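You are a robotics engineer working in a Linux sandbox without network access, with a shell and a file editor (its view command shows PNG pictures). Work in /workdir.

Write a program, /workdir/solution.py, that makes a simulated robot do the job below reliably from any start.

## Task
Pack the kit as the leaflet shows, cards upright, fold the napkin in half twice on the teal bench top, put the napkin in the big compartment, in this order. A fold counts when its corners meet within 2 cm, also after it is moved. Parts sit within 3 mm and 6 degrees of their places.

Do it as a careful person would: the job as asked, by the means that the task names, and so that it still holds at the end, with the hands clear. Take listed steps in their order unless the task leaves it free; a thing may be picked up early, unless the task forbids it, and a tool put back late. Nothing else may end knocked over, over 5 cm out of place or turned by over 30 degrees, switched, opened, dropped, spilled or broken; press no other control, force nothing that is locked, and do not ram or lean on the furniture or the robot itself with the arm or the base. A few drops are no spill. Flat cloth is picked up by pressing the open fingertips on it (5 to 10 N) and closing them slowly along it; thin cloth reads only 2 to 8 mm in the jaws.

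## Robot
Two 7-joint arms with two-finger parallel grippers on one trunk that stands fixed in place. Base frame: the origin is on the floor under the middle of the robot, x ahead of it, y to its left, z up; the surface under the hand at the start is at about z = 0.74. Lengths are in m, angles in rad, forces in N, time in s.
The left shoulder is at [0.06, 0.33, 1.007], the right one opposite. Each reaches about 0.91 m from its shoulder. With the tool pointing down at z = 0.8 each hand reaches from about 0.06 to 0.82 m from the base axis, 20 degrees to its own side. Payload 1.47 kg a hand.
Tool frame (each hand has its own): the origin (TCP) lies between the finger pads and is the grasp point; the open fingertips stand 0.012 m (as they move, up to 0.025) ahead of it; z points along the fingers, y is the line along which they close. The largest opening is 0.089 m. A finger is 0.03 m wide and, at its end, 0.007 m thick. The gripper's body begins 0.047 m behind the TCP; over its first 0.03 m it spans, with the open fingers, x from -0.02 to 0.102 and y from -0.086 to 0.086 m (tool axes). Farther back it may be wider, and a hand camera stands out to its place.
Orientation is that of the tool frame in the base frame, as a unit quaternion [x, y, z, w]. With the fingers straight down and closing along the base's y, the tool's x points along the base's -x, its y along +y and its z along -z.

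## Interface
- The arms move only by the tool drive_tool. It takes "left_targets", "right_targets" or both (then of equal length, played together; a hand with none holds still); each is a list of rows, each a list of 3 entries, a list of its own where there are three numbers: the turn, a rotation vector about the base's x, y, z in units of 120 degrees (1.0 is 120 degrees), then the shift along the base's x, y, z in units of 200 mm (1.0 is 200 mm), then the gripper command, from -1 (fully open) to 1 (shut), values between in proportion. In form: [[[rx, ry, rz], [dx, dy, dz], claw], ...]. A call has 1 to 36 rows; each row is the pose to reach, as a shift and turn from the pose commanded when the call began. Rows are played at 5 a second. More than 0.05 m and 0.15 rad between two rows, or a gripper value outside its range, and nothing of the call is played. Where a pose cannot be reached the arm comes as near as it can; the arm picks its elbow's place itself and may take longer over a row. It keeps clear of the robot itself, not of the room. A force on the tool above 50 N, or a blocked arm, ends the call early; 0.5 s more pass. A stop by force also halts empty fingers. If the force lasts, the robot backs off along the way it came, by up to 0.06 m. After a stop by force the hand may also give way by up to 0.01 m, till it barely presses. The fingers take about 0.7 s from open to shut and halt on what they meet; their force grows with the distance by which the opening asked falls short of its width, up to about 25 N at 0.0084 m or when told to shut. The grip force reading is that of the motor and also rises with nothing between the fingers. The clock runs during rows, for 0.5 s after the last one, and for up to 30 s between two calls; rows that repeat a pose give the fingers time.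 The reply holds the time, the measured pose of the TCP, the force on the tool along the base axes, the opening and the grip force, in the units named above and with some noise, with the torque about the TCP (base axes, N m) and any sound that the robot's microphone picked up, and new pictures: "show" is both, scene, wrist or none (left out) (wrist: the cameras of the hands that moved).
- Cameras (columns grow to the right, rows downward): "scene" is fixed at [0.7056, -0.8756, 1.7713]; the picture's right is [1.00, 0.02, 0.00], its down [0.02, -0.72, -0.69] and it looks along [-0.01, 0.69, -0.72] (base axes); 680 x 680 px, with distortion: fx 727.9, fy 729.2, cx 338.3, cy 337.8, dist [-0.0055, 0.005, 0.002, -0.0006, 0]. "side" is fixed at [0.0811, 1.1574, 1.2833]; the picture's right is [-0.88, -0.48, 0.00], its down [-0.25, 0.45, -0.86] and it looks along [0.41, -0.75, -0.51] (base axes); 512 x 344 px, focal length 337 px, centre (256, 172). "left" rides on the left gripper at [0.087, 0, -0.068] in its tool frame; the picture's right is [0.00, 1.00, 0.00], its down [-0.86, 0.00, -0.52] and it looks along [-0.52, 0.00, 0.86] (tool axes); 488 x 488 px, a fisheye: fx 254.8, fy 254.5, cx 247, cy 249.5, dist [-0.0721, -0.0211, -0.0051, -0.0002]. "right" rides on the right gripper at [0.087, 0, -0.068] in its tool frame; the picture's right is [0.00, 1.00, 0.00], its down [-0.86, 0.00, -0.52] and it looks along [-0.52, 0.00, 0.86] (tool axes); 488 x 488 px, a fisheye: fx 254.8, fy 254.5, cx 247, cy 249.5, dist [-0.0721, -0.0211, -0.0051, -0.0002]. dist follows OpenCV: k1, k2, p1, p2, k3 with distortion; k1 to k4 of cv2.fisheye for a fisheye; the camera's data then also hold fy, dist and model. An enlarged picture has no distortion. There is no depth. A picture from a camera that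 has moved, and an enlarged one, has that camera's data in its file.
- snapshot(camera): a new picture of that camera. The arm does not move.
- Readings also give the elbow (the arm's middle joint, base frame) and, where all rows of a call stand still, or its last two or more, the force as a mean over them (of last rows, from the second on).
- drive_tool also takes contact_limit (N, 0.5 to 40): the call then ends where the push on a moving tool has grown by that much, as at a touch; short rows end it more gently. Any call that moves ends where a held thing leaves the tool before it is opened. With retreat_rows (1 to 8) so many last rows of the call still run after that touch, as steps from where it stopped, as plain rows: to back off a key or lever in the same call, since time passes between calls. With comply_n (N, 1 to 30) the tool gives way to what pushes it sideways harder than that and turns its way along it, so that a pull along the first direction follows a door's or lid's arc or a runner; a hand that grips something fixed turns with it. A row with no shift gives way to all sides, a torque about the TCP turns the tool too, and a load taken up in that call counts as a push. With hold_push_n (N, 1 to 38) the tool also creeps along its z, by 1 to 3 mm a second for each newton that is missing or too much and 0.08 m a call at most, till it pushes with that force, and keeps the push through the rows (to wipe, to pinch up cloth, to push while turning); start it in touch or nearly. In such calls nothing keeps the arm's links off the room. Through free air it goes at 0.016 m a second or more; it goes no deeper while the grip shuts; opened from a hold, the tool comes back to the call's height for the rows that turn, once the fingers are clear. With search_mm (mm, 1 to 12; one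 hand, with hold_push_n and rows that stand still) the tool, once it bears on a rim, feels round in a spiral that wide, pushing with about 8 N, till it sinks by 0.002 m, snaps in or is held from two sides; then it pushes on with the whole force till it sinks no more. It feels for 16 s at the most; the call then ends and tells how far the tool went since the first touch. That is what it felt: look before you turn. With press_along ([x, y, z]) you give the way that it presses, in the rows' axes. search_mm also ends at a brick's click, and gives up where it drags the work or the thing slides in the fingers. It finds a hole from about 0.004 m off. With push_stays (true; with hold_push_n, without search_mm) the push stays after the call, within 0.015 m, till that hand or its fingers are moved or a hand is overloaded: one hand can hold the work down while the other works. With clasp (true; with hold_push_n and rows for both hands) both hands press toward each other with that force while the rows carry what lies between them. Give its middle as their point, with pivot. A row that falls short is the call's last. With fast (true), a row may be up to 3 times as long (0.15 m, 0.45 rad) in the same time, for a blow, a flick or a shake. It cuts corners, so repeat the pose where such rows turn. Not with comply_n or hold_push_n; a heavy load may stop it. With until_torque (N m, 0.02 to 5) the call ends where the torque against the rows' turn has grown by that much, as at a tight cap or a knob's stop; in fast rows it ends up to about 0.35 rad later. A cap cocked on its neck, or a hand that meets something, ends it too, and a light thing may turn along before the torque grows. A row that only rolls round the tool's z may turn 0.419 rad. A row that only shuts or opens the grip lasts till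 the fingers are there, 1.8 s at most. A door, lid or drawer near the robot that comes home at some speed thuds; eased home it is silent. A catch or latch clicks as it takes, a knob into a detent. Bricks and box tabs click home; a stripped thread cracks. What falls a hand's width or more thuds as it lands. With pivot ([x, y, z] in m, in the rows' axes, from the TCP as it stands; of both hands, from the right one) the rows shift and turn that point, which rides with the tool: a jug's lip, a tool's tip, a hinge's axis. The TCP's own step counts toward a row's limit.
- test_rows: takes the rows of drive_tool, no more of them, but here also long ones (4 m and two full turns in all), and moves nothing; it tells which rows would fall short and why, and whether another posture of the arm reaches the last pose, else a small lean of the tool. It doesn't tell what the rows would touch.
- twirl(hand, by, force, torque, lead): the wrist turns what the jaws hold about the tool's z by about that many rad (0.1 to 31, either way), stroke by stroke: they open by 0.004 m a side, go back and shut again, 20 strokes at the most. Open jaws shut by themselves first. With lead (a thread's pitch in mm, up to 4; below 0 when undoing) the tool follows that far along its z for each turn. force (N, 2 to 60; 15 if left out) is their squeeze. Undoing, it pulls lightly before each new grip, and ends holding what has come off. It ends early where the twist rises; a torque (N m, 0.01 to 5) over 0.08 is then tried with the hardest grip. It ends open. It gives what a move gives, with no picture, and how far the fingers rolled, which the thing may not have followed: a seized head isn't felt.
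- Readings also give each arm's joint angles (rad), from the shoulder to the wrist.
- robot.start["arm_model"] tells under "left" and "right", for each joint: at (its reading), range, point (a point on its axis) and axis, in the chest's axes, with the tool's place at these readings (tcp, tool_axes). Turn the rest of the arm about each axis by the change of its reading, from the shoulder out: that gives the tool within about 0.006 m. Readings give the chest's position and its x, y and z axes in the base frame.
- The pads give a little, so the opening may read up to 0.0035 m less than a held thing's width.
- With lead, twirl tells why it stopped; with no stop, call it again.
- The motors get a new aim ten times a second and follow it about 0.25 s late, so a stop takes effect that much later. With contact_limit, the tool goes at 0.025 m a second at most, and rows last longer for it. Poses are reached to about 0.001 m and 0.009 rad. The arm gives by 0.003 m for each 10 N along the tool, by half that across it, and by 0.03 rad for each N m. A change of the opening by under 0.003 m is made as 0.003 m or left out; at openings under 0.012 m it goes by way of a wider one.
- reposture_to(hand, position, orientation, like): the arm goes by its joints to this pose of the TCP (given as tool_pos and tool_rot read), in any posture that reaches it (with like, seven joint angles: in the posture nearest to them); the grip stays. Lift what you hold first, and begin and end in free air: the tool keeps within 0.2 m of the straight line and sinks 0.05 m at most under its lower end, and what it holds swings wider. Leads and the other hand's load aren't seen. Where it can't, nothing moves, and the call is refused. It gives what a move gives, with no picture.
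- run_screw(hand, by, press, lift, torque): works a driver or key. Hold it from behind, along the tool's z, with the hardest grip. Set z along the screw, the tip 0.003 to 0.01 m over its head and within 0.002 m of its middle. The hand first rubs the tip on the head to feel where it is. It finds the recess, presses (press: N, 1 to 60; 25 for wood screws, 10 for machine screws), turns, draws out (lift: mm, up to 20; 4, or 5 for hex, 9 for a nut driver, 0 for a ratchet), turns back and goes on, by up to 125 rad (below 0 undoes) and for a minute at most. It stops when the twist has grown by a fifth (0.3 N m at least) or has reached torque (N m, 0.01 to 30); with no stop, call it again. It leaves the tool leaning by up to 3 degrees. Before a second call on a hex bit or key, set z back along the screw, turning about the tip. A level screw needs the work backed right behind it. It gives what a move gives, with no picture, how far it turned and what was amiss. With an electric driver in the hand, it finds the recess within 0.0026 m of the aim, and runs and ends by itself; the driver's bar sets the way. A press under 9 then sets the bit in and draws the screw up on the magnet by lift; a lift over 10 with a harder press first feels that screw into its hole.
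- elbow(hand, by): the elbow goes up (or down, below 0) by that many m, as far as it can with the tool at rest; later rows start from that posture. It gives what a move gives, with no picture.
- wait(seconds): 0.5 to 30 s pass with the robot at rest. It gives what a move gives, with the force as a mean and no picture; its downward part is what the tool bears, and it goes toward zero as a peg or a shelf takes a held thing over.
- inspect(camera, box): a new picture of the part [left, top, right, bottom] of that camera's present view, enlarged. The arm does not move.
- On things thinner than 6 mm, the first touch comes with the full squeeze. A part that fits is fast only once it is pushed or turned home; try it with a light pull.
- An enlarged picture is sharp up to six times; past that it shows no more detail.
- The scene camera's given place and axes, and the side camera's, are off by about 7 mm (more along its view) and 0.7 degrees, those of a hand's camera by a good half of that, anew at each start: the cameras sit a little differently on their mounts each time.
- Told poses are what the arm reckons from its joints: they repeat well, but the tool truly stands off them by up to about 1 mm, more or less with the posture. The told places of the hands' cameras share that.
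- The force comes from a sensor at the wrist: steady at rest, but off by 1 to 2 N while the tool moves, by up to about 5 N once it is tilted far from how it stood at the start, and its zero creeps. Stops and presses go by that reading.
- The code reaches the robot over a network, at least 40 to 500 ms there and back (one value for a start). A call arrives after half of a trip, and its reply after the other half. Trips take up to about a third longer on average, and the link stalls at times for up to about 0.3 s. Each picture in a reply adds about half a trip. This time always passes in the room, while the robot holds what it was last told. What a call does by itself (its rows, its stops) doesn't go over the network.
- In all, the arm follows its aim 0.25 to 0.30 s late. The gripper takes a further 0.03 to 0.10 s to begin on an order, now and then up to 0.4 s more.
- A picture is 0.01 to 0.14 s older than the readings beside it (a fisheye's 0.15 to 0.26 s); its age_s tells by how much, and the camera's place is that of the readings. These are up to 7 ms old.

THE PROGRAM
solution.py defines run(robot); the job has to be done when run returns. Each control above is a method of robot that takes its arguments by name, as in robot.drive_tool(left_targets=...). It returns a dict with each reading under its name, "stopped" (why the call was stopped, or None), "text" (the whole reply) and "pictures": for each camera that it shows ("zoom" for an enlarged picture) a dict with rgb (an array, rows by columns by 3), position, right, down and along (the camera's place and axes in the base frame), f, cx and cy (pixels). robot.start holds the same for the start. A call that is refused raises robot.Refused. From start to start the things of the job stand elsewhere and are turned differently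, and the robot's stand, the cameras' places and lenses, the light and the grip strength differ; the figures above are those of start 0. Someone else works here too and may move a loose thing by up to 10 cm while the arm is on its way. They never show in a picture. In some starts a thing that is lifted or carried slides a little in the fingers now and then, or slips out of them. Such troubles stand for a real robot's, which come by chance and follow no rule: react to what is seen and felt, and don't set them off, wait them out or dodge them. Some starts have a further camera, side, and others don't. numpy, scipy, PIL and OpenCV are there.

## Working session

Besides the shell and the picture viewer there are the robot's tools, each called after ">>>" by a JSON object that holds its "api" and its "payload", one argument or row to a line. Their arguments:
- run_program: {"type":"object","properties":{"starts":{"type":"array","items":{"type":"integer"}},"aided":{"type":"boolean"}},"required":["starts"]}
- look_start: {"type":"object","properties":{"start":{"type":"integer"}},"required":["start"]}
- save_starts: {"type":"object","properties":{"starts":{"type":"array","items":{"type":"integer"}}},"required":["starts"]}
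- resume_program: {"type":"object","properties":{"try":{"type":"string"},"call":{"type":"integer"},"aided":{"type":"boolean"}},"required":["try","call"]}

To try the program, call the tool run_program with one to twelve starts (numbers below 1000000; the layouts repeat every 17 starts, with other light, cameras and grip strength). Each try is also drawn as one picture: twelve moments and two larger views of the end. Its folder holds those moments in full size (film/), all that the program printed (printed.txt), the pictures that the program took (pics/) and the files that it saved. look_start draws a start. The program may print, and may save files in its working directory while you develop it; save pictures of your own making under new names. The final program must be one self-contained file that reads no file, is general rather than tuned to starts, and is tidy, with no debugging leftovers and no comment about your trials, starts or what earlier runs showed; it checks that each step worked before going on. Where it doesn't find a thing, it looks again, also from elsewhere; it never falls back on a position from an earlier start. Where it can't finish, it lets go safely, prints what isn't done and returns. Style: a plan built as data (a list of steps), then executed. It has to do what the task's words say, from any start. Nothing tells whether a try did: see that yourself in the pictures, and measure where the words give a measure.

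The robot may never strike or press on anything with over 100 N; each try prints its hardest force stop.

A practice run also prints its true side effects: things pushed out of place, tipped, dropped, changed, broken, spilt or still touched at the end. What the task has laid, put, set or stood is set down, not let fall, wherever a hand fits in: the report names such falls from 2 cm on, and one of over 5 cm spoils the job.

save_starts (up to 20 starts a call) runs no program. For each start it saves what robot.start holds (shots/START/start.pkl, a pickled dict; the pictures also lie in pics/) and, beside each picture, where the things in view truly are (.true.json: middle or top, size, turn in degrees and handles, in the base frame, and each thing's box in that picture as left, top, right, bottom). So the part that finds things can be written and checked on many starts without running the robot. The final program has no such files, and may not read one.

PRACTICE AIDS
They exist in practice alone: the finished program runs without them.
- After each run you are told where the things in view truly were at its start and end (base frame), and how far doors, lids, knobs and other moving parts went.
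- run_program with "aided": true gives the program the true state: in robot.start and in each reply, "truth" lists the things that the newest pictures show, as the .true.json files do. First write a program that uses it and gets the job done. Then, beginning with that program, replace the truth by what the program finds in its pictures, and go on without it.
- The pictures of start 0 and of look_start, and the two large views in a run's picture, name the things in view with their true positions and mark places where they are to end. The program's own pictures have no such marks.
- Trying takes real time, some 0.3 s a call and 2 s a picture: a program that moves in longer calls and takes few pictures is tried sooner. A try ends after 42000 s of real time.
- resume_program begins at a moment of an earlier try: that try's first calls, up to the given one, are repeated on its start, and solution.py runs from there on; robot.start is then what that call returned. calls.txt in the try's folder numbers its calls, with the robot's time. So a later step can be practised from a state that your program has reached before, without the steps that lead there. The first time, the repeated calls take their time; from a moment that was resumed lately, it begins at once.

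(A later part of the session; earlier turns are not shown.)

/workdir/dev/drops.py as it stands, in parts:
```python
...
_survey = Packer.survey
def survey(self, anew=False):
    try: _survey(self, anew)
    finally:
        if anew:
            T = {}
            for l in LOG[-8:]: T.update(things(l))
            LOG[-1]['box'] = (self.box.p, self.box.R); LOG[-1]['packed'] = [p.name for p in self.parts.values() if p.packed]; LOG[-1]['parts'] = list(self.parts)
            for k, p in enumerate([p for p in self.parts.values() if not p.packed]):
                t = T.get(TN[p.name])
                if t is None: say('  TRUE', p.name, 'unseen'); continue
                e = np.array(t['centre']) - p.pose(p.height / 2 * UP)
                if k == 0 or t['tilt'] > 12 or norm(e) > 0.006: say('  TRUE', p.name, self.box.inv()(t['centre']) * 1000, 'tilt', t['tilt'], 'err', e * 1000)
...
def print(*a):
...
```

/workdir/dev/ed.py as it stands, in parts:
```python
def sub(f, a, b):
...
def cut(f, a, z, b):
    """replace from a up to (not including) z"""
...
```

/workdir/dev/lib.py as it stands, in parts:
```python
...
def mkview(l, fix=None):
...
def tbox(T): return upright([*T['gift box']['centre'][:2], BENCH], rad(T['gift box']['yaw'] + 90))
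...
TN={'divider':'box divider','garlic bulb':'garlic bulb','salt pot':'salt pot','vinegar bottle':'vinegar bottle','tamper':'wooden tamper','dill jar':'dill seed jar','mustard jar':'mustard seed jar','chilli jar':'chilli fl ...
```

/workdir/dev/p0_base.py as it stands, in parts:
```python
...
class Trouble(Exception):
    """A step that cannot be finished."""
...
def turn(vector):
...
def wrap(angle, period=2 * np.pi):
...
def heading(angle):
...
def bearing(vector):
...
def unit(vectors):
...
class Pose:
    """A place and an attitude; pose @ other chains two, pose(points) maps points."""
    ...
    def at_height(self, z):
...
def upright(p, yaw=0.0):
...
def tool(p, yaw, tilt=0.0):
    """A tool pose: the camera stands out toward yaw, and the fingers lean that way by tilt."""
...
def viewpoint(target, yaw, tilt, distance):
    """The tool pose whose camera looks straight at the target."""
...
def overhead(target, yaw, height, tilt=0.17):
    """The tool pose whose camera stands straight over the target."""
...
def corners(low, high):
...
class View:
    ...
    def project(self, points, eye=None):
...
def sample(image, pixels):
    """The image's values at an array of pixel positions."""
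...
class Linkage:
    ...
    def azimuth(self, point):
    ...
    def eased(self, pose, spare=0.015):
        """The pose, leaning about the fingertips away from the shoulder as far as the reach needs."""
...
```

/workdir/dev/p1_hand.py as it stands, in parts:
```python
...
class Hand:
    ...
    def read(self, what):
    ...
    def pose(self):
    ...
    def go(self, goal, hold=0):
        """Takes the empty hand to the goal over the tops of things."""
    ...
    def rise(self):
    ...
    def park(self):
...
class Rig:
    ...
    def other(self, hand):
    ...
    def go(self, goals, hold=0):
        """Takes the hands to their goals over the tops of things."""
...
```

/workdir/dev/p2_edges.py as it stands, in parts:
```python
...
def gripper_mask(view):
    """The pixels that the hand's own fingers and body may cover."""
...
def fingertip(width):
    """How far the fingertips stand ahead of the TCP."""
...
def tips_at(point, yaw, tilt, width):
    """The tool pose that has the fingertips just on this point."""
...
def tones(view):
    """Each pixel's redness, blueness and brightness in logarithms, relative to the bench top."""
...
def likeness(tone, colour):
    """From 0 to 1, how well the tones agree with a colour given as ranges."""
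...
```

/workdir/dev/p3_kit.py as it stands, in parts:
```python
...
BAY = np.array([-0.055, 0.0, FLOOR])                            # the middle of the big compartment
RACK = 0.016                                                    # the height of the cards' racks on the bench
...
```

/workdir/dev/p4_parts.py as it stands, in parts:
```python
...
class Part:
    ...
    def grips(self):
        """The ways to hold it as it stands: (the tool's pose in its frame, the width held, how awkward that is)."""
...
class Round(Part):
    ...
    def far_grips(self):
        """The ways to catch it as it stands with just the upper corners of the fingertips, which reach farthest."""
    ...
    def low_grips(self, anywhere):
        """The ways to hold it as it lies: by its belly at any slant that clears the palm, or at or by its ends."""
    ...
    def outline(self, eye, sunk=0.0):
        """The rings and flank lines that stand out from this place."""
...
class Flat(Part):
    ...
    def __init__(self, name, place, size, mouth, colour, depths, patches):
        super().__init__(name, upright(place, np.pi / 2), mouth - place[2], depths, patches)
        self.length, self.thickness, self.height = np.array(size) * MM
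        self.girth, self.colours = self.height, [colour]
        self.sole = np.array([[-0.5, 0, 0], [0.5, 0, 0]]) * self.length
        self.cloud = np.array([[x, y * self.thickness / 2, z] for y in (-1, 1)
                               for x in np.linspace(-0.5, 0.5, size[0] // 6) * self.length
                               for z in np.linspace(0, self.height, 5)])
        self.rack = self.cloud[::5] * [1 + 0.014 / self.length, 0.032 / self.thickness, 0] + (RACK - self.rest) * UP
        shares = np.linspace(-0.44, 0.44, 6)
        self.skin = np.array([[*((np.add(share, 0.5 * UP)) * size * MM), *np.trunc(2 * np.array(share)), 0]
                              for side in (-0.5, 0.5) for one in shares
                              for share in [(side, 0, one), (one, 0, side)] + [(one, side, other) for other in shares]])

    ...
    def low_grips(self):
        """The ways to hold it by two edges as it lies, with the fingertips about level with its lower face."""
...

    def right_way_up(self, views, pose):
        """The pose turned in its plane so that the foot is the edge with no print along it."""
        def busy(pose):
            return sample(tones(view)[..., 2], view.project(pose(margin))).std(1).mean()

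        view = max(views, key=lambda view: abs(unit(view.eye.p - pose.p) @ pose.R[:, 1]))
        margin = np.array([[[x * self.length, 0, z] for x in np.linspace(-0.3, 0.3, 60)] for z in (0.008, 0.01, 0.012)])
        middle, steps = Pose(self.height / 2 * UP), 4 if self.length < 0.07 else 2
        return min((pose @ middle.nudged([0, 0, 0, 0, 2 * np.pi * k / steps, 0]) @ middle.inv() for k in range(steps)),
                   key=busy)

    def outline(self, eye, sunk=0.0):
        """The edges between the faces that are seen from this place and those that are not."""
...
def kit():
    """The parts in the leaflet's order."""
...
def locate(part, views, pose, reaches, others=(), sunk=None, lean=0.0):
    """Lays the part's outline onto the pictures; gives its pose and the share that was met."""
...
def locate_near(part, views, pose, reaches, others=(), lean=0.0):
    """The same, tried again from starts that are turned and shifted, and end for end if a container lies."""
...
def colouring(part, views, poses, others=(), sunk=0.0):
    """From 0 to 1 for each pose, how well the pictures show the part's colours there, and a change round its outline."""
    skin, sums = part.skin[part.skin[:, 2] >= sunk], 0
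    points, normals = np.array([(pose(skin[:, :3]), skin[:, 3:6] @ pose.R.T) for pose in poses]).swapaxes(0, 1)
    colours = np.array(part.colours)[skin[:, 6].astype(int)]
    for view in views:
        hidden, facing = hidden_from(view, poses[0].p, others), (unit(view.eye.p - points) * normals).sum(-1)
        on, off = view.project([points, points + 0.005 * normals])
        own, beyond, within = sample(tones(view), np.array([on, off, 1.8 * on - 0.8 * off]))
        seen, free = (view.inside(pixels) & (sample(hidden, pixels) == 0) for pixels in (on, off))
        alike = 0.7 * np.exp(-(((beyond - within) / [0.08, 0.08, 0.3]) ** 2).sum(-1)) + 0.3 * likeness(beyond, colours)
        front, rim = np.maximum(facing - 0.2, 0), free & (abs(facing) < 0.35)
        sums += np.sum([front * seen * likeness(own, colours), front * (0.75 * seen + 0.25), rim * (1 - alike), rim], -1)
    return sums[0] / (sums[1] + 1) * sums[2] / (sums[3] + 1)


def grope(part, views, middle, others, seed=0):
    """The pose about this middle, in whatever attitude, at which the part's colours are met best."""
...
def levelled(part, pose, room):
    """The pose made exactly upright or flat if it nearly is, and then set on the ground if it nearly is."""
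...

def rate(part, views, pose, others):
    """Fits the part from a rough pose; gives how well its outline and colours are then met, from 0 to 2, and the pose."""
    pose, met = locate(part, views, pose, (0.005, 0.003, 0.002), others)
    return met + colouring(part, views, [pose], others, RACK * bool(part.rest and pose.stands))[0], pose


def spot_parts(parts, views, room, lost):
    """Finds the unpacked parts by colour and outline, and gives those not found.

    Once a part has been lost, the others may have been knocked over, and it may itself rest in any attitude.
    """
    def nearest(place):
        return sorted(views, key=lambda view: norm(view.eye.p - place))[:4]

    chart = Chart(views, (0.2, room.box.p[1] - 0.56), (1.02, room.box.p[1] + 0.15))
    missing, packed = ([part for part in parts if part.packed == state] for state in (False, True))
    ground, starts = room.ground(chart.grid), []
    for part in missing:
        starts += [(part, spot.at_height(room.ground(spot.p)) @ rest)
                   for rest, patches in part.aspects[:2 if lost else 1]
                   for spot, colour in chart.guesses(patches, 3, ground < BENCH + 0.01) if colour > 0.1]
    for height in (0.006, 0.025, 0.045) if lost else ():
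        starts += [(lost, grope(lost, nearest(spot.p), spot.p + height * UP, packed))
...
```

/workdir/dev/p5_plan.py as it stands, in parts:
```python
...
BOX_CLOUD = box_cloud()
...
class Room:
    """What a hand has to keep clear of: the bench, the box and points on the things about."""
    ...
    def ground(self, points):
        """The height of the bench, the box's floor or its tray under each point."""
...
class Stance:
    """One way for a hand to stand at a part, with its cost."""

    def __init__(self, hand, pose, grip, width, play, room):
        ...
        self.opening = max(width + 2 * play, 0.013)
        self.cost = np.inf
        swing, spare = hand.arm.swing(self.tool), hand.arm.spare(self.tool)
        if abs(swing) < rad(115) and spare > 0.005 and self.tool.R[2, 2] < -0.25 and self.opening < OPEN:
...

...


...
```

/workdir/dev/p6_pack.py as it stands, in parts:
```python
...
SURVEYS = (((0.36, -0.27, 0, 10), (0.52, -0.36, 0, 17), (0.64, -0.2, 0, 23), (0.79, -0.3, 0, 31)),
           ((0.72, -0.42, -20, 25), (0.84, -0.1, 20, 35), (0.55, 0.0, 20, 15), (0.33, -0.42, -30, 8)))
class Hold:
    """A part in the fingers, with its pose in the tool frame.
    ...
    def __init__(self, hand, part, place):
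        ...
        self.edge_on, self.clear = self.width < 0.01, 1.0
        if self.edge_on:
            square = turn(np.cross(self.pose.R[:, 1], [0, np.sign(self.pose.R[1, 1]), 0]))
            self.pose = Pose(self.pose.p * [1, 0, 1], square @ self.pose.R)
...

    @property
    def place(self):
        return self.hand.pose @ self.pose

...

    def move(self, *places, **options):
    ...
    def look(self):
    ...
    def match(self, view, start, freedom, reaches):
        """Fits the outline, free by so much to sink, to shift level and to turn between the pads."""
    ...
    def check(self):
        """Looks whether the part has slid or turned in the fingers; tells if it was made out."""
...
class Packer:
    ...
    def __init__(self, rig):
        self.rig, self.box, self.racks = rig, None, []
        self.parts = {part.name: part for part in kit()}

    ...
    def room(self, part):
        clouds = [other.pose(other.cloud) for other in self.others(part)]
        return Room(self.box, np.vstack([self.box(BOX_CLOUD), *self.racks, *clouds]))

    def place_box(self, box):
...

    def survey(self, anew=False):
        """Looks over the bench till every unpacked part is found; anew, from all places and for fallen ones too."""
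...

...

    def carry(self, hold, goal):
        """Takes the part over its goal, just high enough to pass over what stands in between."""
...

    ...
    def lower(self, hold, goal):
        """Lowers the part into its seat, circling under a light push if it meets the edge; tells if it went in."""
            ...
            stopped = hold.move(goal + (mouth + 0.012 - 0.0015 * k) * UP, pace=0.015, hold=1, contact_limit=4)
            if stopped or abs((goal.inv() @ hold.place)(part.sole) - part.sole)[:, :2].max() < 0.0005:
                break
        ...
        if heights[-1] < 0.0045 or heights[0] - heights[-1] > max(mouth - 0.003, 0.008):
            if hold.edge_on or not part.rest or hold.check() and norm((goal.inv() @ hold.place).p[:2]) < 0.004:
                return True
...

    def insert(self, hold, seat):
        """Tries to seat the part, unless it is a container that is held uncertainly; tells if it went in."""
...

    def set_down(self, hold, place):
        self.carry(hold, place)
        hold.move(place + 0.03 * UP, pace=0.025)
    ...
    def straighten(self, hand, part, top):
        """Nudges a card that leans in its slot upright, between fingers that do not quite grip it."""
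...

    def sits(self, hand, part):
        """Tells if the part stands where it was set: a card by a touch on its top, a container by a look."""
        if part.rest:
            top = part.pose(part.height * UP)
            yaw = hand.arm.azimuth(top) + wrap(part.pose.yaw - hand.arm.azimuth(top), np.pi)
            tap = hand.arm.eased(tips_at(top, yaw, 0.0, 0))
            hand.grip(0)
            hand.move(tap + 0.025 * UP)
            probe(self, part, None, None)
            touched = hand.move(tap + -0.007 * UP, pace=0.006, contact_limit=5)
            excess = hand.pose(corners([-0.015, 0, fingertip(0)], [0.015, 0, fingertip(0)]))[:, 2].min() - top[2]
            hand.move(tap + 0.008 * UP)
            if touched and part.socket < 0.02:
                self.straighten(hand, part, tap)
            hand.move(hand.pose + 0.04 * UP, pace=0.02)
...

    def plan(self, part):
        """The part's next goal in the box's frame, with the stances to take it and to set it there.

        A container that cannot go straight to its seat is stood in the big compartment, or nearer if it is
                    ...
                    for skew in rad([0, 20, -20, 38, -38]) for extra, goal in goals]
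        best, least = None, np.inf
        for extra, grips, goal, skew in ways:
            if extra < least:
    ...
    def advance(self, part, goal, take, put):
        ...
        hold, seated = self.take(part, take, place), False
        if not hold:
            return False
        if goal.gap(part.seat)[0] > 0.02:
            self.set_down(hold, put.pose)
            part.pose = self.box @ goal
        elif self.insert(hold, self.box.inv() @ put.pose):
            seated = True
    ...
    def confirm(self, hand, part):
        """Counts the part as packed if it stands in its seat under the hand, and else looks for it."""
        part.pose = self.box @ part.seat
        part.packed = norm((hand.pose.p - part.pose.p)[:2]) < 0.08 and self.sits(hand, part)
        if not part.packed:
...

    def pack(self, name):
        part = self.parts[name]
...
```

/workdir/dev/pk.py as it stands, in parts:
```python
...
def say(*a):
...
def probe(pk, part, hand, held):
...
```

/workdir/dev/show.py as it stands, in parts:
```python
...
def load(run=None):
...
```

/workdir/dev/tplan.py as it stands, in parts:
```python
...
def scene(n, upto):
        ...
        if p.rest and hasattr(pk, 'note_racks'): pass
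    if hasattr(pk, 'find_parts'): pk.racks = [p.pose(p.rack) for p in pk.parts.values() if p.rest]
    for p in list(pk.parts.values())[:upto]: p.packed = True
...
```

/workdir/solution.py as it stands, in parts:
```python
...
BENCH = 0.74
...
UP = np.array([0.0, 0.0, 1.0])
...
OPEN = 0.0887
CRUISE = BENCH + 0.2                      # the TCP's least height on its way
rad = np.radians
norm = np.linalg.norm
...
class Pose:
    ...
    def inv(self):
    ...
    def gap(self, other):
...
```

```bash
cd /workdir/dev && cat show.py; python3 - <<'E'
from lib import *
S = pickle.load(open('sits.pkl', 'rb'))
ims = []
for run, k in (('100_start135', 60), ('100_start131', 59), ('101_start131', 23), ('101_start132', 116), ('101_start133', 234), ('101_start5', 132)):
    o = [o for o in S if o['run'] == run and o['k'] == k][0]; v = mkview(o['l']); v.wide = mkview(o['wide']); p = {p.name: p for p in kit()}[o['name']]; pose = tbox(o['T']) @ p.seat
    im = v.rgb.copy()
    sk = p.skin[p.skin[:, 2] > p.socket]; P = pose(sk[:, :3]); f = (unit(v.eye.p - P) * (sk[:, 3:6] @ pose.R.T)).sum(1) > 0.2
    hid = gripper_mask(v); px = v.project(P[f]); ok = sample(hid, px) == 0
    for q in px[ok]: cv2.circle(im, tuple(q.round().astype(int)), 2, (255, 0, 255), -1)
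    t = sample(tones(v), px[ok]); c = sk[f][ok][:, 6]
    print(run, k, [(int(j), (c == j).sum(), np.median(t[c == j], 0).round(2).tolist()) for j in np.unique(c)])
    ims.append(cv2.resize(im, (400, 400)))
cv2.imwrite('/tmp/m1.png', np.vstack([np.hstack(ims[:3]), np.hstack(ims[3:])])[..., ::-1])
E
```

```text
import sys, pickle, glob, cv2, numpy as np
def last_run(k=-1): return sorted(glob.glob('/workdir/runs/*'))[k]
def load(run=None):
    run = run or last_run()
    if not str(run).startswith('/'): run = '/workdir/runs/' + run if '_' in str(run) else glob.glob('/workdir/runs/%03d_*' % int(run))[0]
    return [l for f in sorted(glob.glob(run + '/log*.pkl')) for l in pickle.load(open(f, 'rb'))]
def mont(ims, cols, out='/tmp/m1.png', size=488, labels=None):
    rows = (len(ims) + cols - 1) // cols
    M = np.zeros((rows * size, cols * size, 3), np.uint8)
    for k, i in enumerate(ims):
        if i.ndim == 2: i = np.dstack([i] * 3)
        s = size / max(i.shape[:2]); i = cv2.resize(np.ascontiguousarray(i.astype(np.uint8)), None, fx=s, fy=s, interpolation=cv2.INTER_AREA if s < 1 else cv2.INTER_CUBIC)[:size, :size].copy()
        if labels: cv2.putText(i, str(labels[k]), (4, 16), 0, 0.55, (255, 0, 255), 2)
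        M[k // cols * size:k // cols * size + i.shape[0], k % cols * size:k % cols * size + i.shape[1]] = i
    cv2.imwrite(out, M[..., ::-1])
if __name__ == '__main__':
    L = load(sys.argv[1] if len(sys.argv) > 1 and sys.argv[1] != '-' else None)
    idx = eval(sys.argv[2]) if len(sys.argv) > 2 else range(len(L))
    idx = [i for i in idx if i < len(L)]
    cols = int(sys.argv[3]) if len(sys.argv) > 3 else 4
    size = int(sys.argv[4]) if len(sys.argv) > 4 else 488
    mont([L[i]['rgb'] for i in idx], cols, size=size, labels=[f"{i} {L[i]['tag']}" for i in idx])
100_start135 60 [(0, np.int64(6), [0.5600000023841858, -0.2800000011920929, -0.3400000035762787]), (1, np.int64(3), [0.41999998688697815, -0.1599999964237213, 0.11999999731779099]), (2, np.int64(7), [0.5400000214576721, -0.28999999165534973, -0.46000000834465027]), (3, np.int64(16), [0.3499999940395355, -0.009999999776482582, 0.05000000074505806])]
100_start131 59 [(3, np.int64(10), [0.4300000071525574, -0.9900000095367432, 0.0])]
101_start131 23 [(0, np.int64(11), [0.5600000023841858, -0.27000001072883606, -0.28999999165534973])]
101_start132 116 [(3, np.int64(10), [0.30000001192092896, -0.009999999776482582, 0.8299999833106995])]
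101_start133 234 [(3, np.int64(4), [0.5199999809265137, -0.3199999928474426, -1.190000057220459])]
101_start5 132 [(3, np.int64(4), [0.49000000953674316, -0.3100000023841858, -1.2599999904632568])]
```

View /tmp/m1.png

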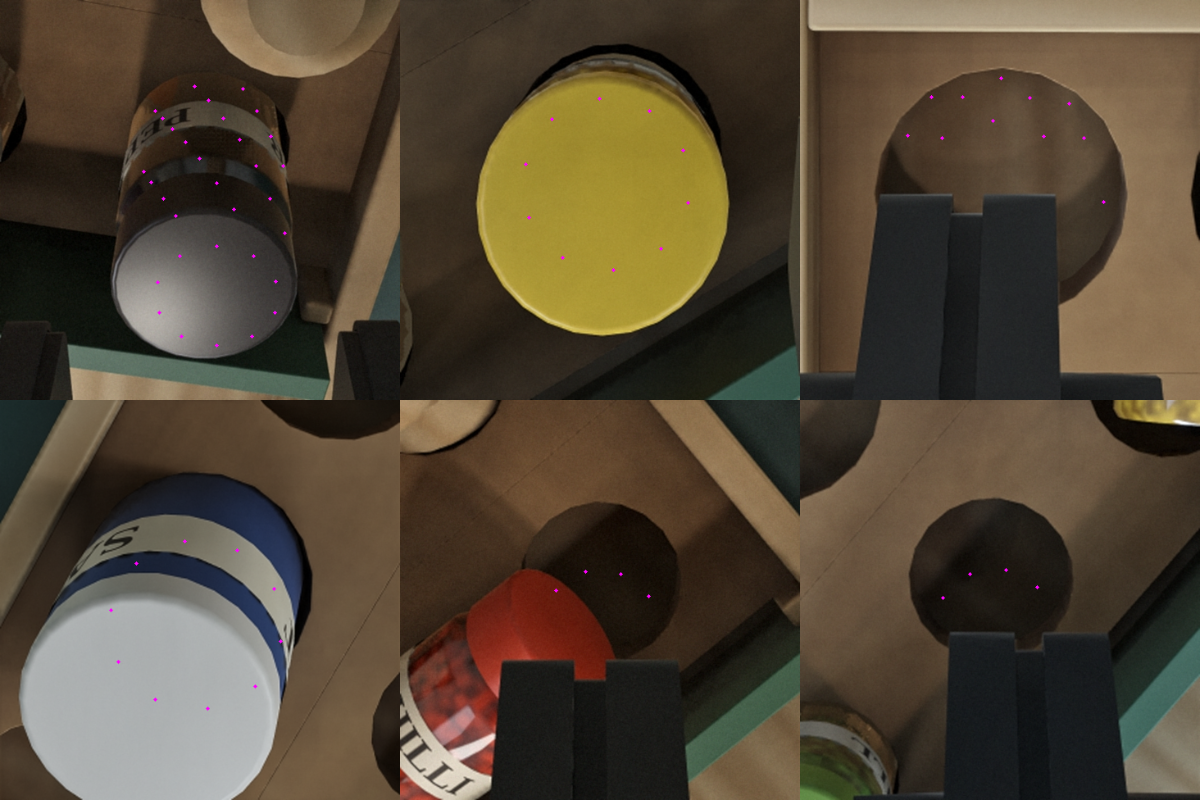

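```bash
cd /workdir && for d in runs/0[3-9]*_start* runs/100_start*; do case $d in *090_*) continue;; esac; f=$d/said.txt; if [ -f $f ] && grep -q "== .*\(divider\|garlic\)" $f || grep -q "kit is packed\|Stopped" $d/printed.txt 2>/dev/null; then echo -n "${d#runs/}: "; cat $d/printed.txt | grep -o "the [a-z ]* slipped" | sed 's/the //;s/ slipped//' | tr '\n' ','; echo; fi; done | awk -F: '{n++; if ($2!=" ") printf "%s;", $0} END {print "\n" n}'; cd dev; cat > tpre.py <<'E'
from lib import *
import re
R = {}
for d in sorted(glob.glob('/workdir/runs/100_start*')) + sorted(glob.glob('/workdir/runs/094_start*')):
    L = load(d); name = None
    th = lambda m: {t['name']: t for t in (m['truth']['things'] if isinstance(m['truth'], dict) else m['truth'])} if m.get('truth') else {}
    for ln in open(d + '/said.txt').read().split('\n'):
        m = re.search(r'== (?:pack the )?(.*) \d+$', ln)
        if m: name = m[1]
        if ' pre ' in ln:
            k = int(ln.split()[0]) - 1; l = L[k]; T = {}
            for m_ in L[:k + 1]: T.update(th(m_))
            K = {p.name: p for p in kit()}; p = K[name]
            for n, q in K.items():
                t = T.get(TN[n])
                if t and t['tilt'] < 10: q.pose = upright(np.array(t['centre']) - q.height / 2 * UP, rad(t['yaw']))
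            if not p.pose or float(ln.split()[-1]) < 0.5: continue
            V = [mkview(m_) for m_ in L[k - 1:k + 1] if m_['tag'] == 'approach'][-1 - bool(p.rest):]
            wide = mkview([m_ for m_ in L[:k] if m_.get('hand') == l['hand'] and m_.get('model') == 'fisheye'][-1])
            for v in V: v.wide = wide
            others = [q for q in K.values() if q.pose and q is not p]
            pose, met = locate(p, V, p.pose, (0.004, 0.003, 0.002, 0.001, 0.0007), others, lean=0.01 * bool(p.rest))
            R.setdefault(name, []).append((round(100 * float(ln.split()[-1])), round(100 * colouring(p, V, [pose], others, RACK * bool(p.rest))[0])))
for n, r in R.items(): print(n[:4], ' '.join(f'{a}/{b}' for a, b in sorted(r, key=sum)[:7]))
E
python3 tpre.py
```

```text
053_start21: chilli jar the chilli jar,;089_start85: tamper the tamper,;091_start10: divider,salt pot,;091_start11: mustard jar,;091_start85: vinegar bottle,;093_start98: salt pot,;094_start107: gift card,;094_start112: mustard jar,mustard jar,;099_start123: chilli jar,;099_start126: vinegar bottle,gift card,;
63
divi 78/47 69/63 71/63 84/52 74/64 85/57 85/57
garl 69/59 62/70 62/71 67/69 62/75 72/71 66/79
salt 95/68 87/78 93/72 91/74 92/74 93/73 96/71
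vine 79/29 82/29 90/37 89/41 87/52 90/49 88/56
tamp 84/63 89/59 87/62 88/62 78/72 92/59 89/64
dill 96/24 99/26 86/59 84/66 97/54 83/70 92/62
must 99/2 97/40 96/45 86/59 88/65 95/61 92/67
chil 99/9 87/45 90/49 91/50 92/50 92/53 98/51
pepp 87/36 82/45 91/36 83/46 87/43 93/41 92/46
gift 66/63 68/68 61/78 86/55 81/61 77/70 75/74
pric 86/49 100/38 90/49 86/65 92/59 90/68 89/70
```

```bash
cd /workdir/dev && cat ed.py && python3 - <<'E'
from ed import *
f = 'p6_pack.py'
cut(f, "        if self.edge_on:\n            square", "    @property\n    def place", '''        if part.rest:
            across, middle = self.pose.R[:, abs(self.pose.R[1]).argmax()], part.middle(self.pose)
            square = turn(np.cross(across, [0, np.sign(across[1]), 0]))
            self.pose = Pose(middle * [1, 0, 1], square) @ (self.pose + -middle)
        if (place.stands or part.rest) and not self.edge_on:
            view = self.look()
            if place.stands:
                place, _ = locate(part, [view], place, (0.002, 0.001, 0.0007), lean=0.01 * bool(part.rest))
                self.pose = view.tcp.inv() @ place
            self.seen, self.clear = self.match(view, self.pose, (0.001, 0.0005, 0.003), (0.001, 0.0007))

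''')
sub(f, "self.rig, self.box, self.racks = rig, None, []", "self.rig, self.box, self.racks = rig, None, {}")
sub(f, "        return Room(self.box, np.vstack([self.box(BOX_CLOUD), *self.racks, *clouds]))", "        clouds += [pose(self.parts[name].rack) for name, pose in self.racks.items()]\n        return Room(self.box, np.vstack([self.box(BOX_CLOUD), *clouds]))")
cut(f, "    def survey(", "    def carry(", '''    def survey(self, lost=None):
        """Looks over the bench till every unpacked part is found, or from all places for one that has been lost."""
        hand, views = self.rig.right, []
        parts = list(self.parts.values())
        self.rig.left.park()
        for spots in [sum(SURVEYS, ())] if lost else SURVEYS:
            for x, y, yaw, tilt in spots:
                hand.go(hand.arm.eased(overhead([x, self.box.p[1] + y, BENCH], rad(yaw), 0.33, rad(tilt))))
                hand.grip(OPEN)
                views.append(hand.look())
            missing = [part for part in spot_parts(parts, views, self.room(None), lost) if lost in (None, part)]
            say('survey', [part.name for part in missing], [part.name for part in parts if part.pose and not part.pose.stands])
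            if not missing:
                self.racks = self.racks or {part.name: part.pose for part in parts if part.rest}
                return
        raise Trouble('not found: ' + ', '.join(part.name for part in missing))

    def lookouts(self, part, take):
        """The poses from which the hand looks at the part before it grips; the last one is over the grip."""
        arm, poses = take.hand.arm, []
        if not part.pose.stands:
            poses = [viewpoint(part.middle(), arm.azimuth(part.pose.p) + swing, rad(5), 0.28) for swing in (-0.8, 0.8)]
        elif take.width < 0.01:
            aside = part.pose.R[:, 1] * np.sign(part.pose.R[:, 1] @ (arm.shoulder - part.pose.p))
            poses = [(take.tool + 0.12 * aside).at_height(CRUISE)]
        return [*map(arm.eased, poses), arm.eased(take.tool + 0.06 * take.back, 0.005)]

    def approach(self, part, take):
        """Takes the hand over the part and looks at it closely; tells if it is where it was expected."""
        hand, expected, others, views = take.hand, part.pose, self.others(part), []
        self.rig.other(hand).park()
        hand.grip(take.opening + 0.03)
        for station in self.lookouts(part, take):
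            dev_stopped = hand.go(station, hold=3)
            views.append(hand.look(expected(part.cloud), pad=14 if expected.stands else 30))
        if expected.stands:
            reaches = (0.004, 0.003, 0.002, 0.001, 0.0007)
            pose, met = locate_near(part, views, expected, reaches, others, 0.01 * bool(part.rest))
            score = (met > 0.5) * rate(part, views, pose, others)[0]
        else:
            score, pose = make_out(part, views, others, self.room(part))
        say(' pre', dev_stopped, (expected.inv() @ pose).p * 1000, np.degrees(expected.gap(pose)[1]), score)
        if score < 0.8:
            self.survey(part)
            return False
        part.pose = pose
        probe(self, part, None, None)
        if part.rest and pose.stands:
            self.racks[part.name] = pose
        return expected.gap(pose)[0] < 0.005 and expected.gap(pose)[1] < 0.1

    def take(self, part, take, place):
        """Grips the part, which has been found at this place; gives the hold, or None.

        For a card that lies, the fingertips go down till they touch what it lies on.
        """
        hand, grip = take.hand, place @ take.pose.inv() @ take.tool
        further = 0.003 * (bool(part.rest) and take.width > 0.01 and not place.stands)
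        hand.grip(take.opening)
        stopped = hand.move(grip + 0.03 * take.back, grip + -further * take.back, pace=0.02, contact_limit=4)
        if not stopped or hand.pose.gap(grip)[0] < 0.002 + further:
            dev_gap = hand.pose.p - grip.p  # dev
            hand.grip(0)
            if abs(hand.width - take.width) < 0.003:
                hold = Hold(hand, part, place)
                say(' grip', hand.width - take.width, ((hand.pose @ hold.pose).p - place.p) * 1000, hold.clear, dev_gap[2] * 1000)
                if hold.clear > 0.4:
                    return hold
        say(' NO GRIP', stopped, hand.width)
        hand.grip(take.opening)
        hand.rise()
        return None

''')
sub(f, "abs((goal.inv() @ hold.place)(part.sole) - part.sole)[:, :2].max() < 0.0005", "abs(hold.place(part.sole) - goal(part.sole))[:, :2].max() < 0.0005")
sub(f, "hold.check() and norm((goal.inv() @ hold.place).p[:2]) < 0.004", "hold.check() and norm((hold.place.p - goal.p)[:2]) < 0.004")
sub(f, '''    def set_down(self, hold, place):
''', '''    def shelve(self, hold, place):
        """Stands a card in a rack."""
        self.carry(hold, place)
        for _ in range(3):
            if not hold.edge_on:
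                hold.check()
            probe(self, hold.part, hold.hand, hold.pose)
            if self.lower(hold, place):
                return
        raise Trouble(f'the {hold.part.name} does not go into the rack')

    def set_down(self, hold, place):
''')
cut(f, "    def sits(", "    def plan(", '''    def feel_seated(self, hand, part):
        """Tells by a touch on its top whether a card stands in its seat."""
        top = part.pose(part.height * UP)
        yaw = hand.arm.azimuth(top) + wrap(part.pose.yaw - hand.arm.azimuth(top), np.pi)
        tap = hand.arm.eased(tips_at(top, yaw, 0.0, 0))
        hand.grip(0)
        hand.move(tap + 0.025 * UP)
        probe(self, part, None, None)
        touched = hand.move(tap + -0.007 * UP, pace=0.006, contact_limit=5)
        excess = hand.pose(corners([-0.015, 0, fingertip(0)], [0.015, 0, fingertip(0)]))[:, 2].min() - top[2]
        hand.move(tap + 0.008 * UP)
        if touched and part.socket < 0.02:
            self.straighten(hand, part, tap)
        hand.move(hand.pose + 0.04 * UP, pace=0.02)
        say(' tap', bool(touched), excess * 1000)
        probe(self, part, None, None)
        return bool(touched) and abs(excess - 0.001) < 0.004

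    def see_seated(self, hand, part):
        """Tells whether a container stands in its seat; in doubt from three sides, and unless it rather leans there."""
        others, views = self.others(part), []
        for swing in (None, -0.6, 0.6):
            if swing:
                yaw = hand.arm.azimuth(part.pose.p) + swing
                hand.go(hand.arm.eased(viewpoint(part.pose(part.height * UP), yaw, rad(20), 0.22)), hold=3)
                hand.grip(OPEN)
            views.append(hand.look(part.pose(part.cloud), pad=10))
            score, seen = rate(part, views, part.pose, others, part.socket)
            say(' sits', (part.pose.inv() @ seen).p * 1000, score)
            score *= seen.gap(part.pose)[0] < 0.004
            if score > 1.2:
                return True
        rival, _ = rate(part, views, grope(part, views, part.middle(), others), others)
        say(' rival', rival)
        return score > max(0.75, rival - 0.3)

    def ways(self, part):
        """The moves to choose from, each as (extra cost, grips, goal in the box's frame, skew of the fingers).

        A container that cannot go straight to its seat is stood in the big compartment, or nearer if it is
        all but out of reach; if it lies awkwardly for standing up, it is first laid across the compartment.
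        A fallen card may first be stood on end in the divider's rack, where its faces are free.
        """
        pose, rack = self.box.inv() @ part.pose, self.box.inv() @ self.racks['divider']
        detour = 100 if norm(part.middle(pose) - (rack.p if part.rest else BAY)) < 0.06 + 0.03 * bool(part.rest) else 10
        ways = [(0, part.grips(), part.seat + part.drop * UP, 0)]
        if part.rest and not pose.stands:
            ways.append((0, part.low_grips(), part.seat, 0))
            ways += [(detour, [*part.grips(), *part.low_grips()], rack @ upright([x, 0, 0], yaw) @ part.on_end, 0)
                     for x in (-0.06, 0.06) for yaw in (0, np.pi) if part.length < 0.1]
        elif not part.rest and pose.stands:
            nearer = self.box.inv() @ (part.pose + -0.04 * heading(self.rig.right.arm.azimuth(part.pose.p)))
            ways += [(2 * detour, part.grips(), Pose(BAY), 0), (30, part.far_grips(), nearer, 0)]
        elif not part.rest:
            goals = [(0, Pose(BAY))] + [(detour, upright(BAY, yaw) @ part.fallen) for yaw in (0, np.pi)]
            ways = [(2, part.grips(), Pose(BAY), 0)]
            ways += [(extra + 15 * abs(skew), part.low_grips(not skew), goal, skew)
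                     for skew in rad([0, 20, -20, 38, -38]) for extra, goal in goals]
        return ways

''')
cut(f, "    def plan(", "        best, least = None", '''    def plan(self, part):
        """The part's next goal in the box's frame, with the stances to take it and to set it there."""
''')
sub(f, "for extra, grips, goal, skew in ways:", "for extra, grips, goal, skew in self.ways(part):")
sub(f, '''        if not hold:
            return False
        if goal.gap(part.seat)[0] > 0.02:
            self.set_down(hold, put.pose)
''', '''        if not hold:
            self.survey(part)
            return False
        if goal.gap(part.seat)[0] > 0.02:
            (self.shelve if part.rest else self.set_down)(hold, put.pose)
''')
sub(f, "            part.pose = self.box @ goal\n        elif", "            part.pose = put.pose\n        elif")
cut(f, "        part.pose = self.box @ part.seat\n        part.packed = norm", "    def pack(", '''        part.pose = seat = self.box @ part.seat
        test = self.feel_seated if part.rest else self.see_seated
        if norm((hand.pose.p - seat.p)[:2]) > 0.08 or not test(hand, part):
            self.survey(part)
        part.packed = norm(part.pose(part.height * UP) - seat(part.height * UP)) < 0.004
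        self.place_box(self.box)

''')
f = 'p4_parts.py'
sub(f, "        self.cost = np.inf\n        swing", "        self.back, self.cost = unit(UP - self.tool.R[2, 1] * self.tool.R[:, 1]), np.inf\n        swing")
sub(f, '"""One way for a hand to stand at a part, with its cost."""', '"""One way for a hand to stand at a part, with its cost and the way back out that keeps the fingers off it."""')
sub(f, "        self.girth, self.colours = self.height, [colour]\n", "        self.girth, self.colours = self.height, [colour]\n        self.on_end = Pose([-self.height / 2, 0, self.length / 2], turn([0, np.pi / 2, 0]))\n")
cut(f, "def rate(", "def spot_parts", '''def rate(part, views, pose, others, sunk=None):
    """Fits the part from a rough pose; gives how well its outline and colours are met, from 0 to 2, and its pose."""
    pose, met = locate(part, views, pose, (0.003, 0.002, 0.001) if sunk else (0.005, 0.003, 0.002), others, sunk)
    return met + colouring(part, views, [pose], others, sunk or RACK * bool(part.rest and pose.stands))[0], pose


def make_out(part, views, others, room):
    """The score and pose of a fallen part in close views: about as it was thought to lie, or else in any attitude."""
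    starts = [locate_near(part, views, part.pose, (0.004, 0.003, 0.002), others)[0]]
    starts += [grope(part, views, part.middle(), others, seed) for seed in range(4)]
    scores, poses = zip(*[rate(part, views, start, others) for start in starts])
    best = np.argmax(scores + 0.1 * np.eye(len(scores))[0])
    pose, _ = locate(part, views, poses[best], (0.002, 0.001, 0.0007), others)
    pose = part.right_way_up(views, pose) if part.rest and part.length < 0.1 else pose
    return scores[best], levelled(part, pose, room)


''')
E
grep -n "sits\|\.racks\|anew" p[0-9]_*.py | grep -v '"""'; awk 'length > 120 && !/say\(/ {print FILENAME": "FNR": "length}' p[0-9]_*.py
```

```text
def sub(f, a, b):
    f = '/workdir/dev/' + f; s = open(f).read(); assert s.count(a) == 1, (f, a, s.count(a)); open(f, 'w').write(s.replace(a, b))
def cut(f, a, z, b):
    """replace from a up to (not including) z"""
    f = '/workdir/dev/' + f; s = open(f).read(); assert s.count(a) == 1, (f, a, s.count(a)); i = s.index(a); j = s.index(z, i + 1) if z else len(s); open(f, 'w').write(s[:i] + b + s[j:])
p6_pack.py:92:        self.rig, self.box, self.racks = rig, None, {}
p6_pack.py:100:        clouds += [pose(self.parts[name].rack) for name, pose in self.racks.items()]
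p6_pack.py:158:                self.racks = self.racks or {part.name: part.pose for part in parts if part.rest}
p6_pack.py:193:            self.racks[part.name] = pose
p6_pack.py:350:            say(' sits', (part.pose.inv() @ seen).p * 1000, score)
p6_pack.py:365:        pose, rack = self.box.inv() @ part.pose, self.box.inv() @ self.racks['divider']
p4_parts.py: 227: 121
p4_parts.py: 238: 121
p4_parts.py: 266: 122Traceback (most recent call last):
  File "<stdin>", line 192, in <module>
  File "/workdir/dev/ed.py", line 2, in sub
    f = '/workdir/dev/' + f; s = open(f).read(); assert s.count(a) == 1, (f, a, s.count(a)); open(f, 'w').write(s.replace(a, b))
                                                        ^^^^^^^^^^^^^^^
AssertionError: ('/workdir/dev/p4_parts.py', '        self.cost = np.inf\n        swing', 0)
```

```bash
cd /workdir/dev && grep -n -A12 "^class Stance" p4_parts.py | cat -A | cut -c1-150; wc -l p4_parts.py; ls -la p4_parts.py ../bak/pre_seek/
```

```text
296 p4_parts.py
-rw-r--r-- 1 agent agent 18513 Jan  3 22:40 p4_parts.py

../bak/pre_seek/:
total 128
drwxr-xr-x 2 agent agent  4096 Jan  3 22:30 .
drwxr-xr-x 4 agent agent  4096 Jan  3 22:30 ..
-rw-r--r-- 1 agent agent  8582 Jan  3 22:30 p0_base.py
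-rw-r--r-- 1 agent agent  9341 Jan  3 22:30 p1_hand.py
-rw-r--r-- 1 agent agent 10067 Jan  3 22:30 p2_edges.py
-rw-r--r-- 1 agent agent  6196 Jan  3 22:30 p3_kit.py
-rw-r--r-- 1 agent agent 12501 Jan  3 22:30 p4_parts.py
-rw-r--r-- 1 agent agent  5472 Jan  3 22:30 p5_plan.py
-rw-r--r-- 1 agent agent 20013 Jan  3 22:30 p6_pack.py
-rw-r--r-- 1 agent agent  6533 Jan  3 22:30 p7_napkin.py
-rw-r--r-- 1 agent agent 17752 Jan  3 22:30 p8_fold.py
-rw-r--r-- 1 agent agent  1844 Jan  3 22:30 p9_job.py
```

```bash
cd /workdir/dev && python3 - <<'E'
from ed import *
f = 'p5_plan.py'
sub(f, "        self.cost = np.inf\n        swing", "        self.back, self.cost = unit(UP - self.tool.R[2, 1] * self.tool.R[:, 1]), np.inf\n        swing")
sub(f, '"""One way for a hand to stand at a part, with its cost."""', '"""One way for a hand to stand at a part, with its cost and the way back out that keeps the fingers off it."""')
f = 'p4_parts.py'
sub(f, "        self.girth, self.colours = self.height, [colour]\n", "        self.girth, self.colours = self.height, [colour]\n        self.on_end = Pose([-self.height / 2, 0, self.length / 2], turn([0, np.pi / 2, 0]))\n")
cut(f, "def rate(", "def spot_parts", '''def rate(part, views, pose, others, sunk=None):
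    """Fits the part from a rough pose; gives how well its outline and colours are met, from 0 to 2, and its pose."""
    pose, met = locate(part, views, pose, (0.003, 0.002, 0.001) if sunk else (0.005, 0.003, 0.002), others, sunk)
    return met + colouring(part, views, [pose], others, sunk or RACK * bool(part.rest and pose.stands))[0], pose


def make_out(part, views, others, room):
    """The score and pose of a fallen part in close views: about as it was thought to lie, or else in any attitude."""
    starts = [locate_near(part, views, part.pose, (0.004, 0.003, 0.002), others)[0]]
    starts += [grope(part, views, part.middle(), others, seed) for seed in range(4)]
    scores, poses = zip(*[rate(part, views, start, others) for start in starts])
    best = np.argmax(scores + 0.1 * np.eye(len(scores))[0])
    pose, _ = locate(part, views, poses[best], (0.002, 0.001, 0.0007), others)
    pose = part.right_way_up(views, pose) if part.rest and part.length < 0.1 else pose
    return scores[best], levelled(part, pose, room)


''')
sub(f, '''"""From 0 to 1 for each pose, how well the pictures show the part's colours there, and a change round its outline."""''', '''"""From 0 to 1 for each pose, how well the pictures show the part's colours there, and other ones round it."""''')
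sub(f, "        sums += np.sum([front * seen * likeness(own, colours), front * (0.75 * seen + 0.25), rim * (1 - alike), rim], -1)", "        sums += np.sum([front * seen * likeness(own, colours), front * (3 * seen + 1) / 4, rim * (1 - alike), rim], -1)")
f = 'p6_pack.py'
cut(f, "        if norm((hand.pose.p - seat.p)[:2]) > 0.08", "    def pack(", '''        part.packed = norm((hand.pose.p - seat.p)[:2]) < 0.08 and test(hand, part)
        if not part.packed:
            self.survey(part)
            part.packed = not part.rest and norm(part.pose(part.height * UP) - seat(part.height * UP)) < 0.004

''')
sub('drops.py', "def survey(self, anew=False):\n    try: _survey(self, anew)", "def survey(self, anew=None):\n    try: _survey(self, anew)")
sub('tplan.py', "    if hasattr(pk, 'find_parts'): pk.racks = [p.pose(p.rack) for p in pk.parts.values() if p.rest]", "    pk.racks = {p.name: p.pose for p in pk.parts.values() if p.rest}")
E
awk 'length > 120 && !/say\(/ {print FILENAME": "FNR": "length}' p[0-9]_*.py; cat mc_fall.py
```

```text
import sys; sys.path.insert(0,'/workdir/dev')
from tplan import *
import lib, multiprocessing as mp
from scipy.spatial import cKDTree
lib.say = lambda *a: LAST.append(a); lib.describe = desc; LAST = []
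cv2.setNumThreads(1)
def mk(seed):
    rng = np.random.default_rng(seed); n, k = rng.integers(17), rng.integers(2, 9)
    rig, pk = scene(n, k); part = list(pk.parts.values())[k]; a, b = part.pose.p, pk.box(part.seat.p); room = pk.room(part); tree = cKDTree(room.points[:, :2])
    while True:
        p = a + rng.uniform(0, 1) * (b - a) + rng.normal(0, 0.045, 3); p[2] = room.ground(p)
        part.pose = upright(p, rng.uniform(0, 6.28)) @ part.fallen; mine = part.pose(part.cloud); g = room.ground(mine)
        if tree.query(mine[:, :2])[0].min() > 0.003 and np.ptp(g) == 0 and g[0] < BENCH + 0.01: return n, pk, part, p, tree.query(mine[:, :2])[0].min()
def one(seed):
    n, pk, part, p, gap = mk(seed); t0 = time.time()
    try: pk.plan(part); r = LAST[-1][1:]
    except Trouble: r = None
    return seed, n, part.name, p, pk.box.inv()(p), bearing(part.pose.R[:, 2]), gap, r, time.time() - t0
if __name__ == '__main__':
    seeds = range(int(sys.argv[1])) if len(sys.argv) == 2 else list(map(int, sys.argv[1:]))
    with mp.Pool() as P: R = P.map(one, seeds, 1)
    print(len(R), 'cases', sum(r[7] is None for r in R), 'fail', round(np.mean([r[8] for r in R])), 's')
    for r in R:
        if r[7] is None or r[7][0] > 30 or len(sys.argv) > 2: print(r[0], r[1], r[2], (r[3][:2] * 1000).round(), (r[4][:2] * 1000).round(), round(np.degrees(r[5])), 'gap', round(r[6] * 1000), r[7] and (round(r[7][0]), r[7][1]))
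```

```bash
cd /workdir/dev && cat > mc_flat.py <<'E'
import sys; sys.path.insert(0,'/workdir/dev')
from tplan import *
import lib, multiprocessing as mp
from scipy.spatial import cKDTree
lib.say = lambda *a: LAST.append(a); lib.describe = desc; LAST = []
cv2.setNumThreads(1)
def one(seed):
    rng = np.random.default_rng(seed); n, k = seed % 17, 9 + (seed % 3 == 2)
    rig, pk = scene(n, k); part = list(pk.parts.values())[k]; a, b = part.pose.p, pk.box(part.seat.p); room = pk.room(part); tree = cKDTree(room.points[:, :2])
    while True:
        p = a + rng.uniform(0, 1) * (b - a) + rng.normal(0, 0.045, 3); p[2] = room.ground(p)
        part.pose = upright(p, rng.uniform(0, 6.28)) @ Pose([0, -part.height / 2, part.thickness / 2], turn([-np.pi / 2, 0, 0])); mine = part.pose(part.cloud); g = room.ground(mine)
        if tree.query(mine[:, :2])[0].min() > 0.006 and np.ptp(g) == 0 and g[0] < BENCH + 0.01: break
    o = f'{seed} {part.name[:4]} {(pk.box.inv()(p)[:2] * 1000).round()} top{np.degrees(bearing(part.pose.R[:, 2])):.0f} gap{tree.query(mine[:, :2])[0].min() * 1000:.0f}'; t0 = time.time()
    try:
        goal, take, put = pk.plan(part); r = LAST[-1]; o += f' | {r[1]:.0f} {r[2][:-0 or None].split(" j")[0]} > {r[4].split(" j")[0]} {time.time() - t0:.0f}s'
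        if goal.gap(part.seat)[0] > 0.02:
            for lean in (0, 0.33, -0.33):
                foot = part.middle(put.pose) - (part.length / 2 - 0.006) * UP
                part.pose = Pose(foot, turn(lean * put.pose.R[:, 2])) @ (put.pose + -foot)
                try: pk.plan(part); r = LAST[-1]; o += f' | {r[1]:.0f} {r[2].split(" j")[0] if not lean else ""}'
                except Trouble: o += ' | X'
    except Trouble: o += ' NONE'
    return o
if __name__ == '__main__':
    with mp.Pool() as P: print('\n'.join(P.map(one, eval(sys.argv[1]), 1)))
E
time OMP_NUM_THREADS=1 python3 mc_flat.py "range(18)"
```

```text
multiprocessing.pool.RemoteTraceback: 
"""
Traceback (most recent call last):
  File "/workdir/dev/mc_flat.py", line 16, in one
    goal, take, put = pk.plan(part); r = LAST[-1]; o += f' | {r[1]:.0f} {r[2][:-0 or None].split(" j")[0]} > {r[4].split(" j")[0]} {time.time() - t0:.0f}s'
                      ~~~~~~~^^^^^^
  File "/workdir/dev/p6_pack.py", line 385, in plan
    for extra, grips, goal, skew in self.ways(part):
                                    ~~~~~~~~~^^^^^^
  File "/workdir/dev/p6_pack.py", line 370, in ways
    ways += [(detour, [*part.grips(), *part.low_grips()], rack @ upright([x, 0, 0], yaw) @ part.on_end, 0)
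                      ^^^^^^^^^^^^^^^^^^^^^^^^^^^^^^^^^^
  File "/workdir/dev/p4_parts.py", line 133, in low_grips
    spans = [(0, self.height, self.length)] + [(np.pi / 2, self.length, self.height)] * (self.length < 0.07)
                                              ~~~~~~~~~~~~~~~~~~~~~~~~~~~~~~~~~~~~~~~~^~~~~~~~~~~~~~~~~~~~~~
TypeError: can't multiply sequence by non-int of type 'numpy.bool'
"""

The above exception was the direct cause of the following exception:

Traceback (most recent call last):
  File "/workdir/dev/mc_flat.py", line 26, in <module>
    with mp.Pool() as P: print('\n'.join(P.map(one, eval(sys.argv[1]), 1)))
                                         ~~~~~^^^^^^^^^^^^^^^^^^^^^^^^^^^
TypeError: can't multiply sequence by non-int of type 'numpy.bool'

real	0m2.202s
user	0m1.411s
sys	0m0.231s
```

```bash
cd /workdir/dev && python3 - <<'E'
from ed import *
cut('p4_parts.py', "        spans = [(0, self.height", "    def right_way_up", '''        spans = (0, self.height, self.length), (np.pi / 2, self.length, self.height)
        for (yaw, width, other), face, end in product([span for span in spans if span[1] < 0.07], (-1, 1), (0, np.pi)):
            lying = Pose(self.height / 2 * UP, turn([face * np.pi / 2, 0, 0])) @ upright(0 * UP, yaw + end)
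            for share, tilt in product((0, -0.17, 0.17, -0.3, 0.3), rad([15, 22, 30, -15, -22, -30])):
                for beyond, shallow in ((0.003, 0), (-0.0003, 2), (-0.002, 5)):
                    pose = lying @ tips_at([share * other, 0, -self.thickness / 2 - beyond], 0, tilt, width)
                    yield pose, width, 10 * abs(share) + (tilt / rad(12)) ** 2 + shallow

''')
E
time OMP_NUM_THREADS=1 python3 mc_flat.py "range(18)" 2>&1 | tail -20
```

```text
0 gift [-61. -17.] top23 gap41 | 16 l w58 sw-39 t-15 r0 > l w58 sw-50 t75 r-0 10s | 105 l w58 sw-50 t75 r-0 | 9  | 105 
1 gift [-55. -43.] top-161 gap15 | 17 l w58 sw-34 t-15 r0 > l w58 sw-48 t75 r-0 10s | 106 r w58 sw73 t75 r-0 | 106  | 107 
2 pric [ 106. -249.] top-54 gap39 | 17 r w50 sw23 t-15 r0 > r w50 sw66 t75 r0 8s | 19 r w4 sw-24 t-35 r0 | 112  | 107 
3 gift [-82.  30.] top-116 gap23 | 18 r w58 sw-62 t-15 r0 > r w58 sw86 t75 r0 8s | 15 r w3 sw-6 t-35 r0 | 16  | 18 
4 gift [-74.  31.] top84 gap36 | 19 r w58 sw-28 t-15 r-0 > r w58 sw92 t75 r-0 4s | 108 r w58 sw92 t75 r-0 | 108  | 108 
5 pric [-197.  -90.] top97 gap7 NONE
6 gift [-60. -16.] top33 gap40 | 19 r w58 sw-85 t-15 r-0 > r w58 sw79 t75 r-0 8s | 107 r w58 sw79 t75 r-0 | 106  | 108 
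7 gift [-79. -48.] top144 gap9 | 16 r w58 sw26 t-15 r-0 > r w58 sw75 t75 r-0 7s | 104 l w58 sw-49 t75 r0 | 106  | 104 
8 pric [ -54. -307.] top43 gap58 | 18 r w50 sw-41 t-15 r-0 > r w50 sw78 t75 r-0 5s | 108 r w50 sw78 t75 r-0 | 108  | 110 
9 gift [-98. -24.] top-34 gap11 | 16 r w58 sw27 t-15 r0 > r w58 sw78 t75 r0 7s | 7 r w3 sw-13 t-40 r0 | 9  | 10 
10 gift [-26. -40.] top157 gap17 | 20 r w58 sw40 t-15 r-0 > r w58 sw80 t75 r-0 7s | 107 r w58 sw80 t75 r-0 | 107  | 108 
11 pric [ 264. -227.] top143 gap15 NONE
12 gift [ 129. -248.] top-120 gap7 | 23 r w58 sw-34 t22 r0 > r w58 sw-99 t-68 r0 2s | 107 r w58 sw81 t75 r-0 | 107  | 107 
13 gift [-265.   42.] top118 gap46 | 17 r w58 sw-30 t-15 r-0 > r w58 sw88 t75 r-0 4s | 108 r w58 sw87 t75 r-0 | 108  | 108 
14 pric [-101.  -63.] top-127 gap12 NONE
15 gift [-19.  27.] top97 gap24 | 26 r w58 sw-24 t22 r-0 > r w58 sw-101 t-68 r0 4s | 106 r w58 sw79 t75 r-0 | 106  | 106 
16 gift [-35.  -3.] top-46 gap35 | 27 r w58 sw24 t-15 r0 > r w58 sw91 t75 r0 7s | 11 r w3 sw-1 t-35 r0 | 104  | 108 
17 pric [ 214. -122.] top154 gap6 NONE
real	2m25.444s
user	4m23.419s
sys	0m16.820s
```

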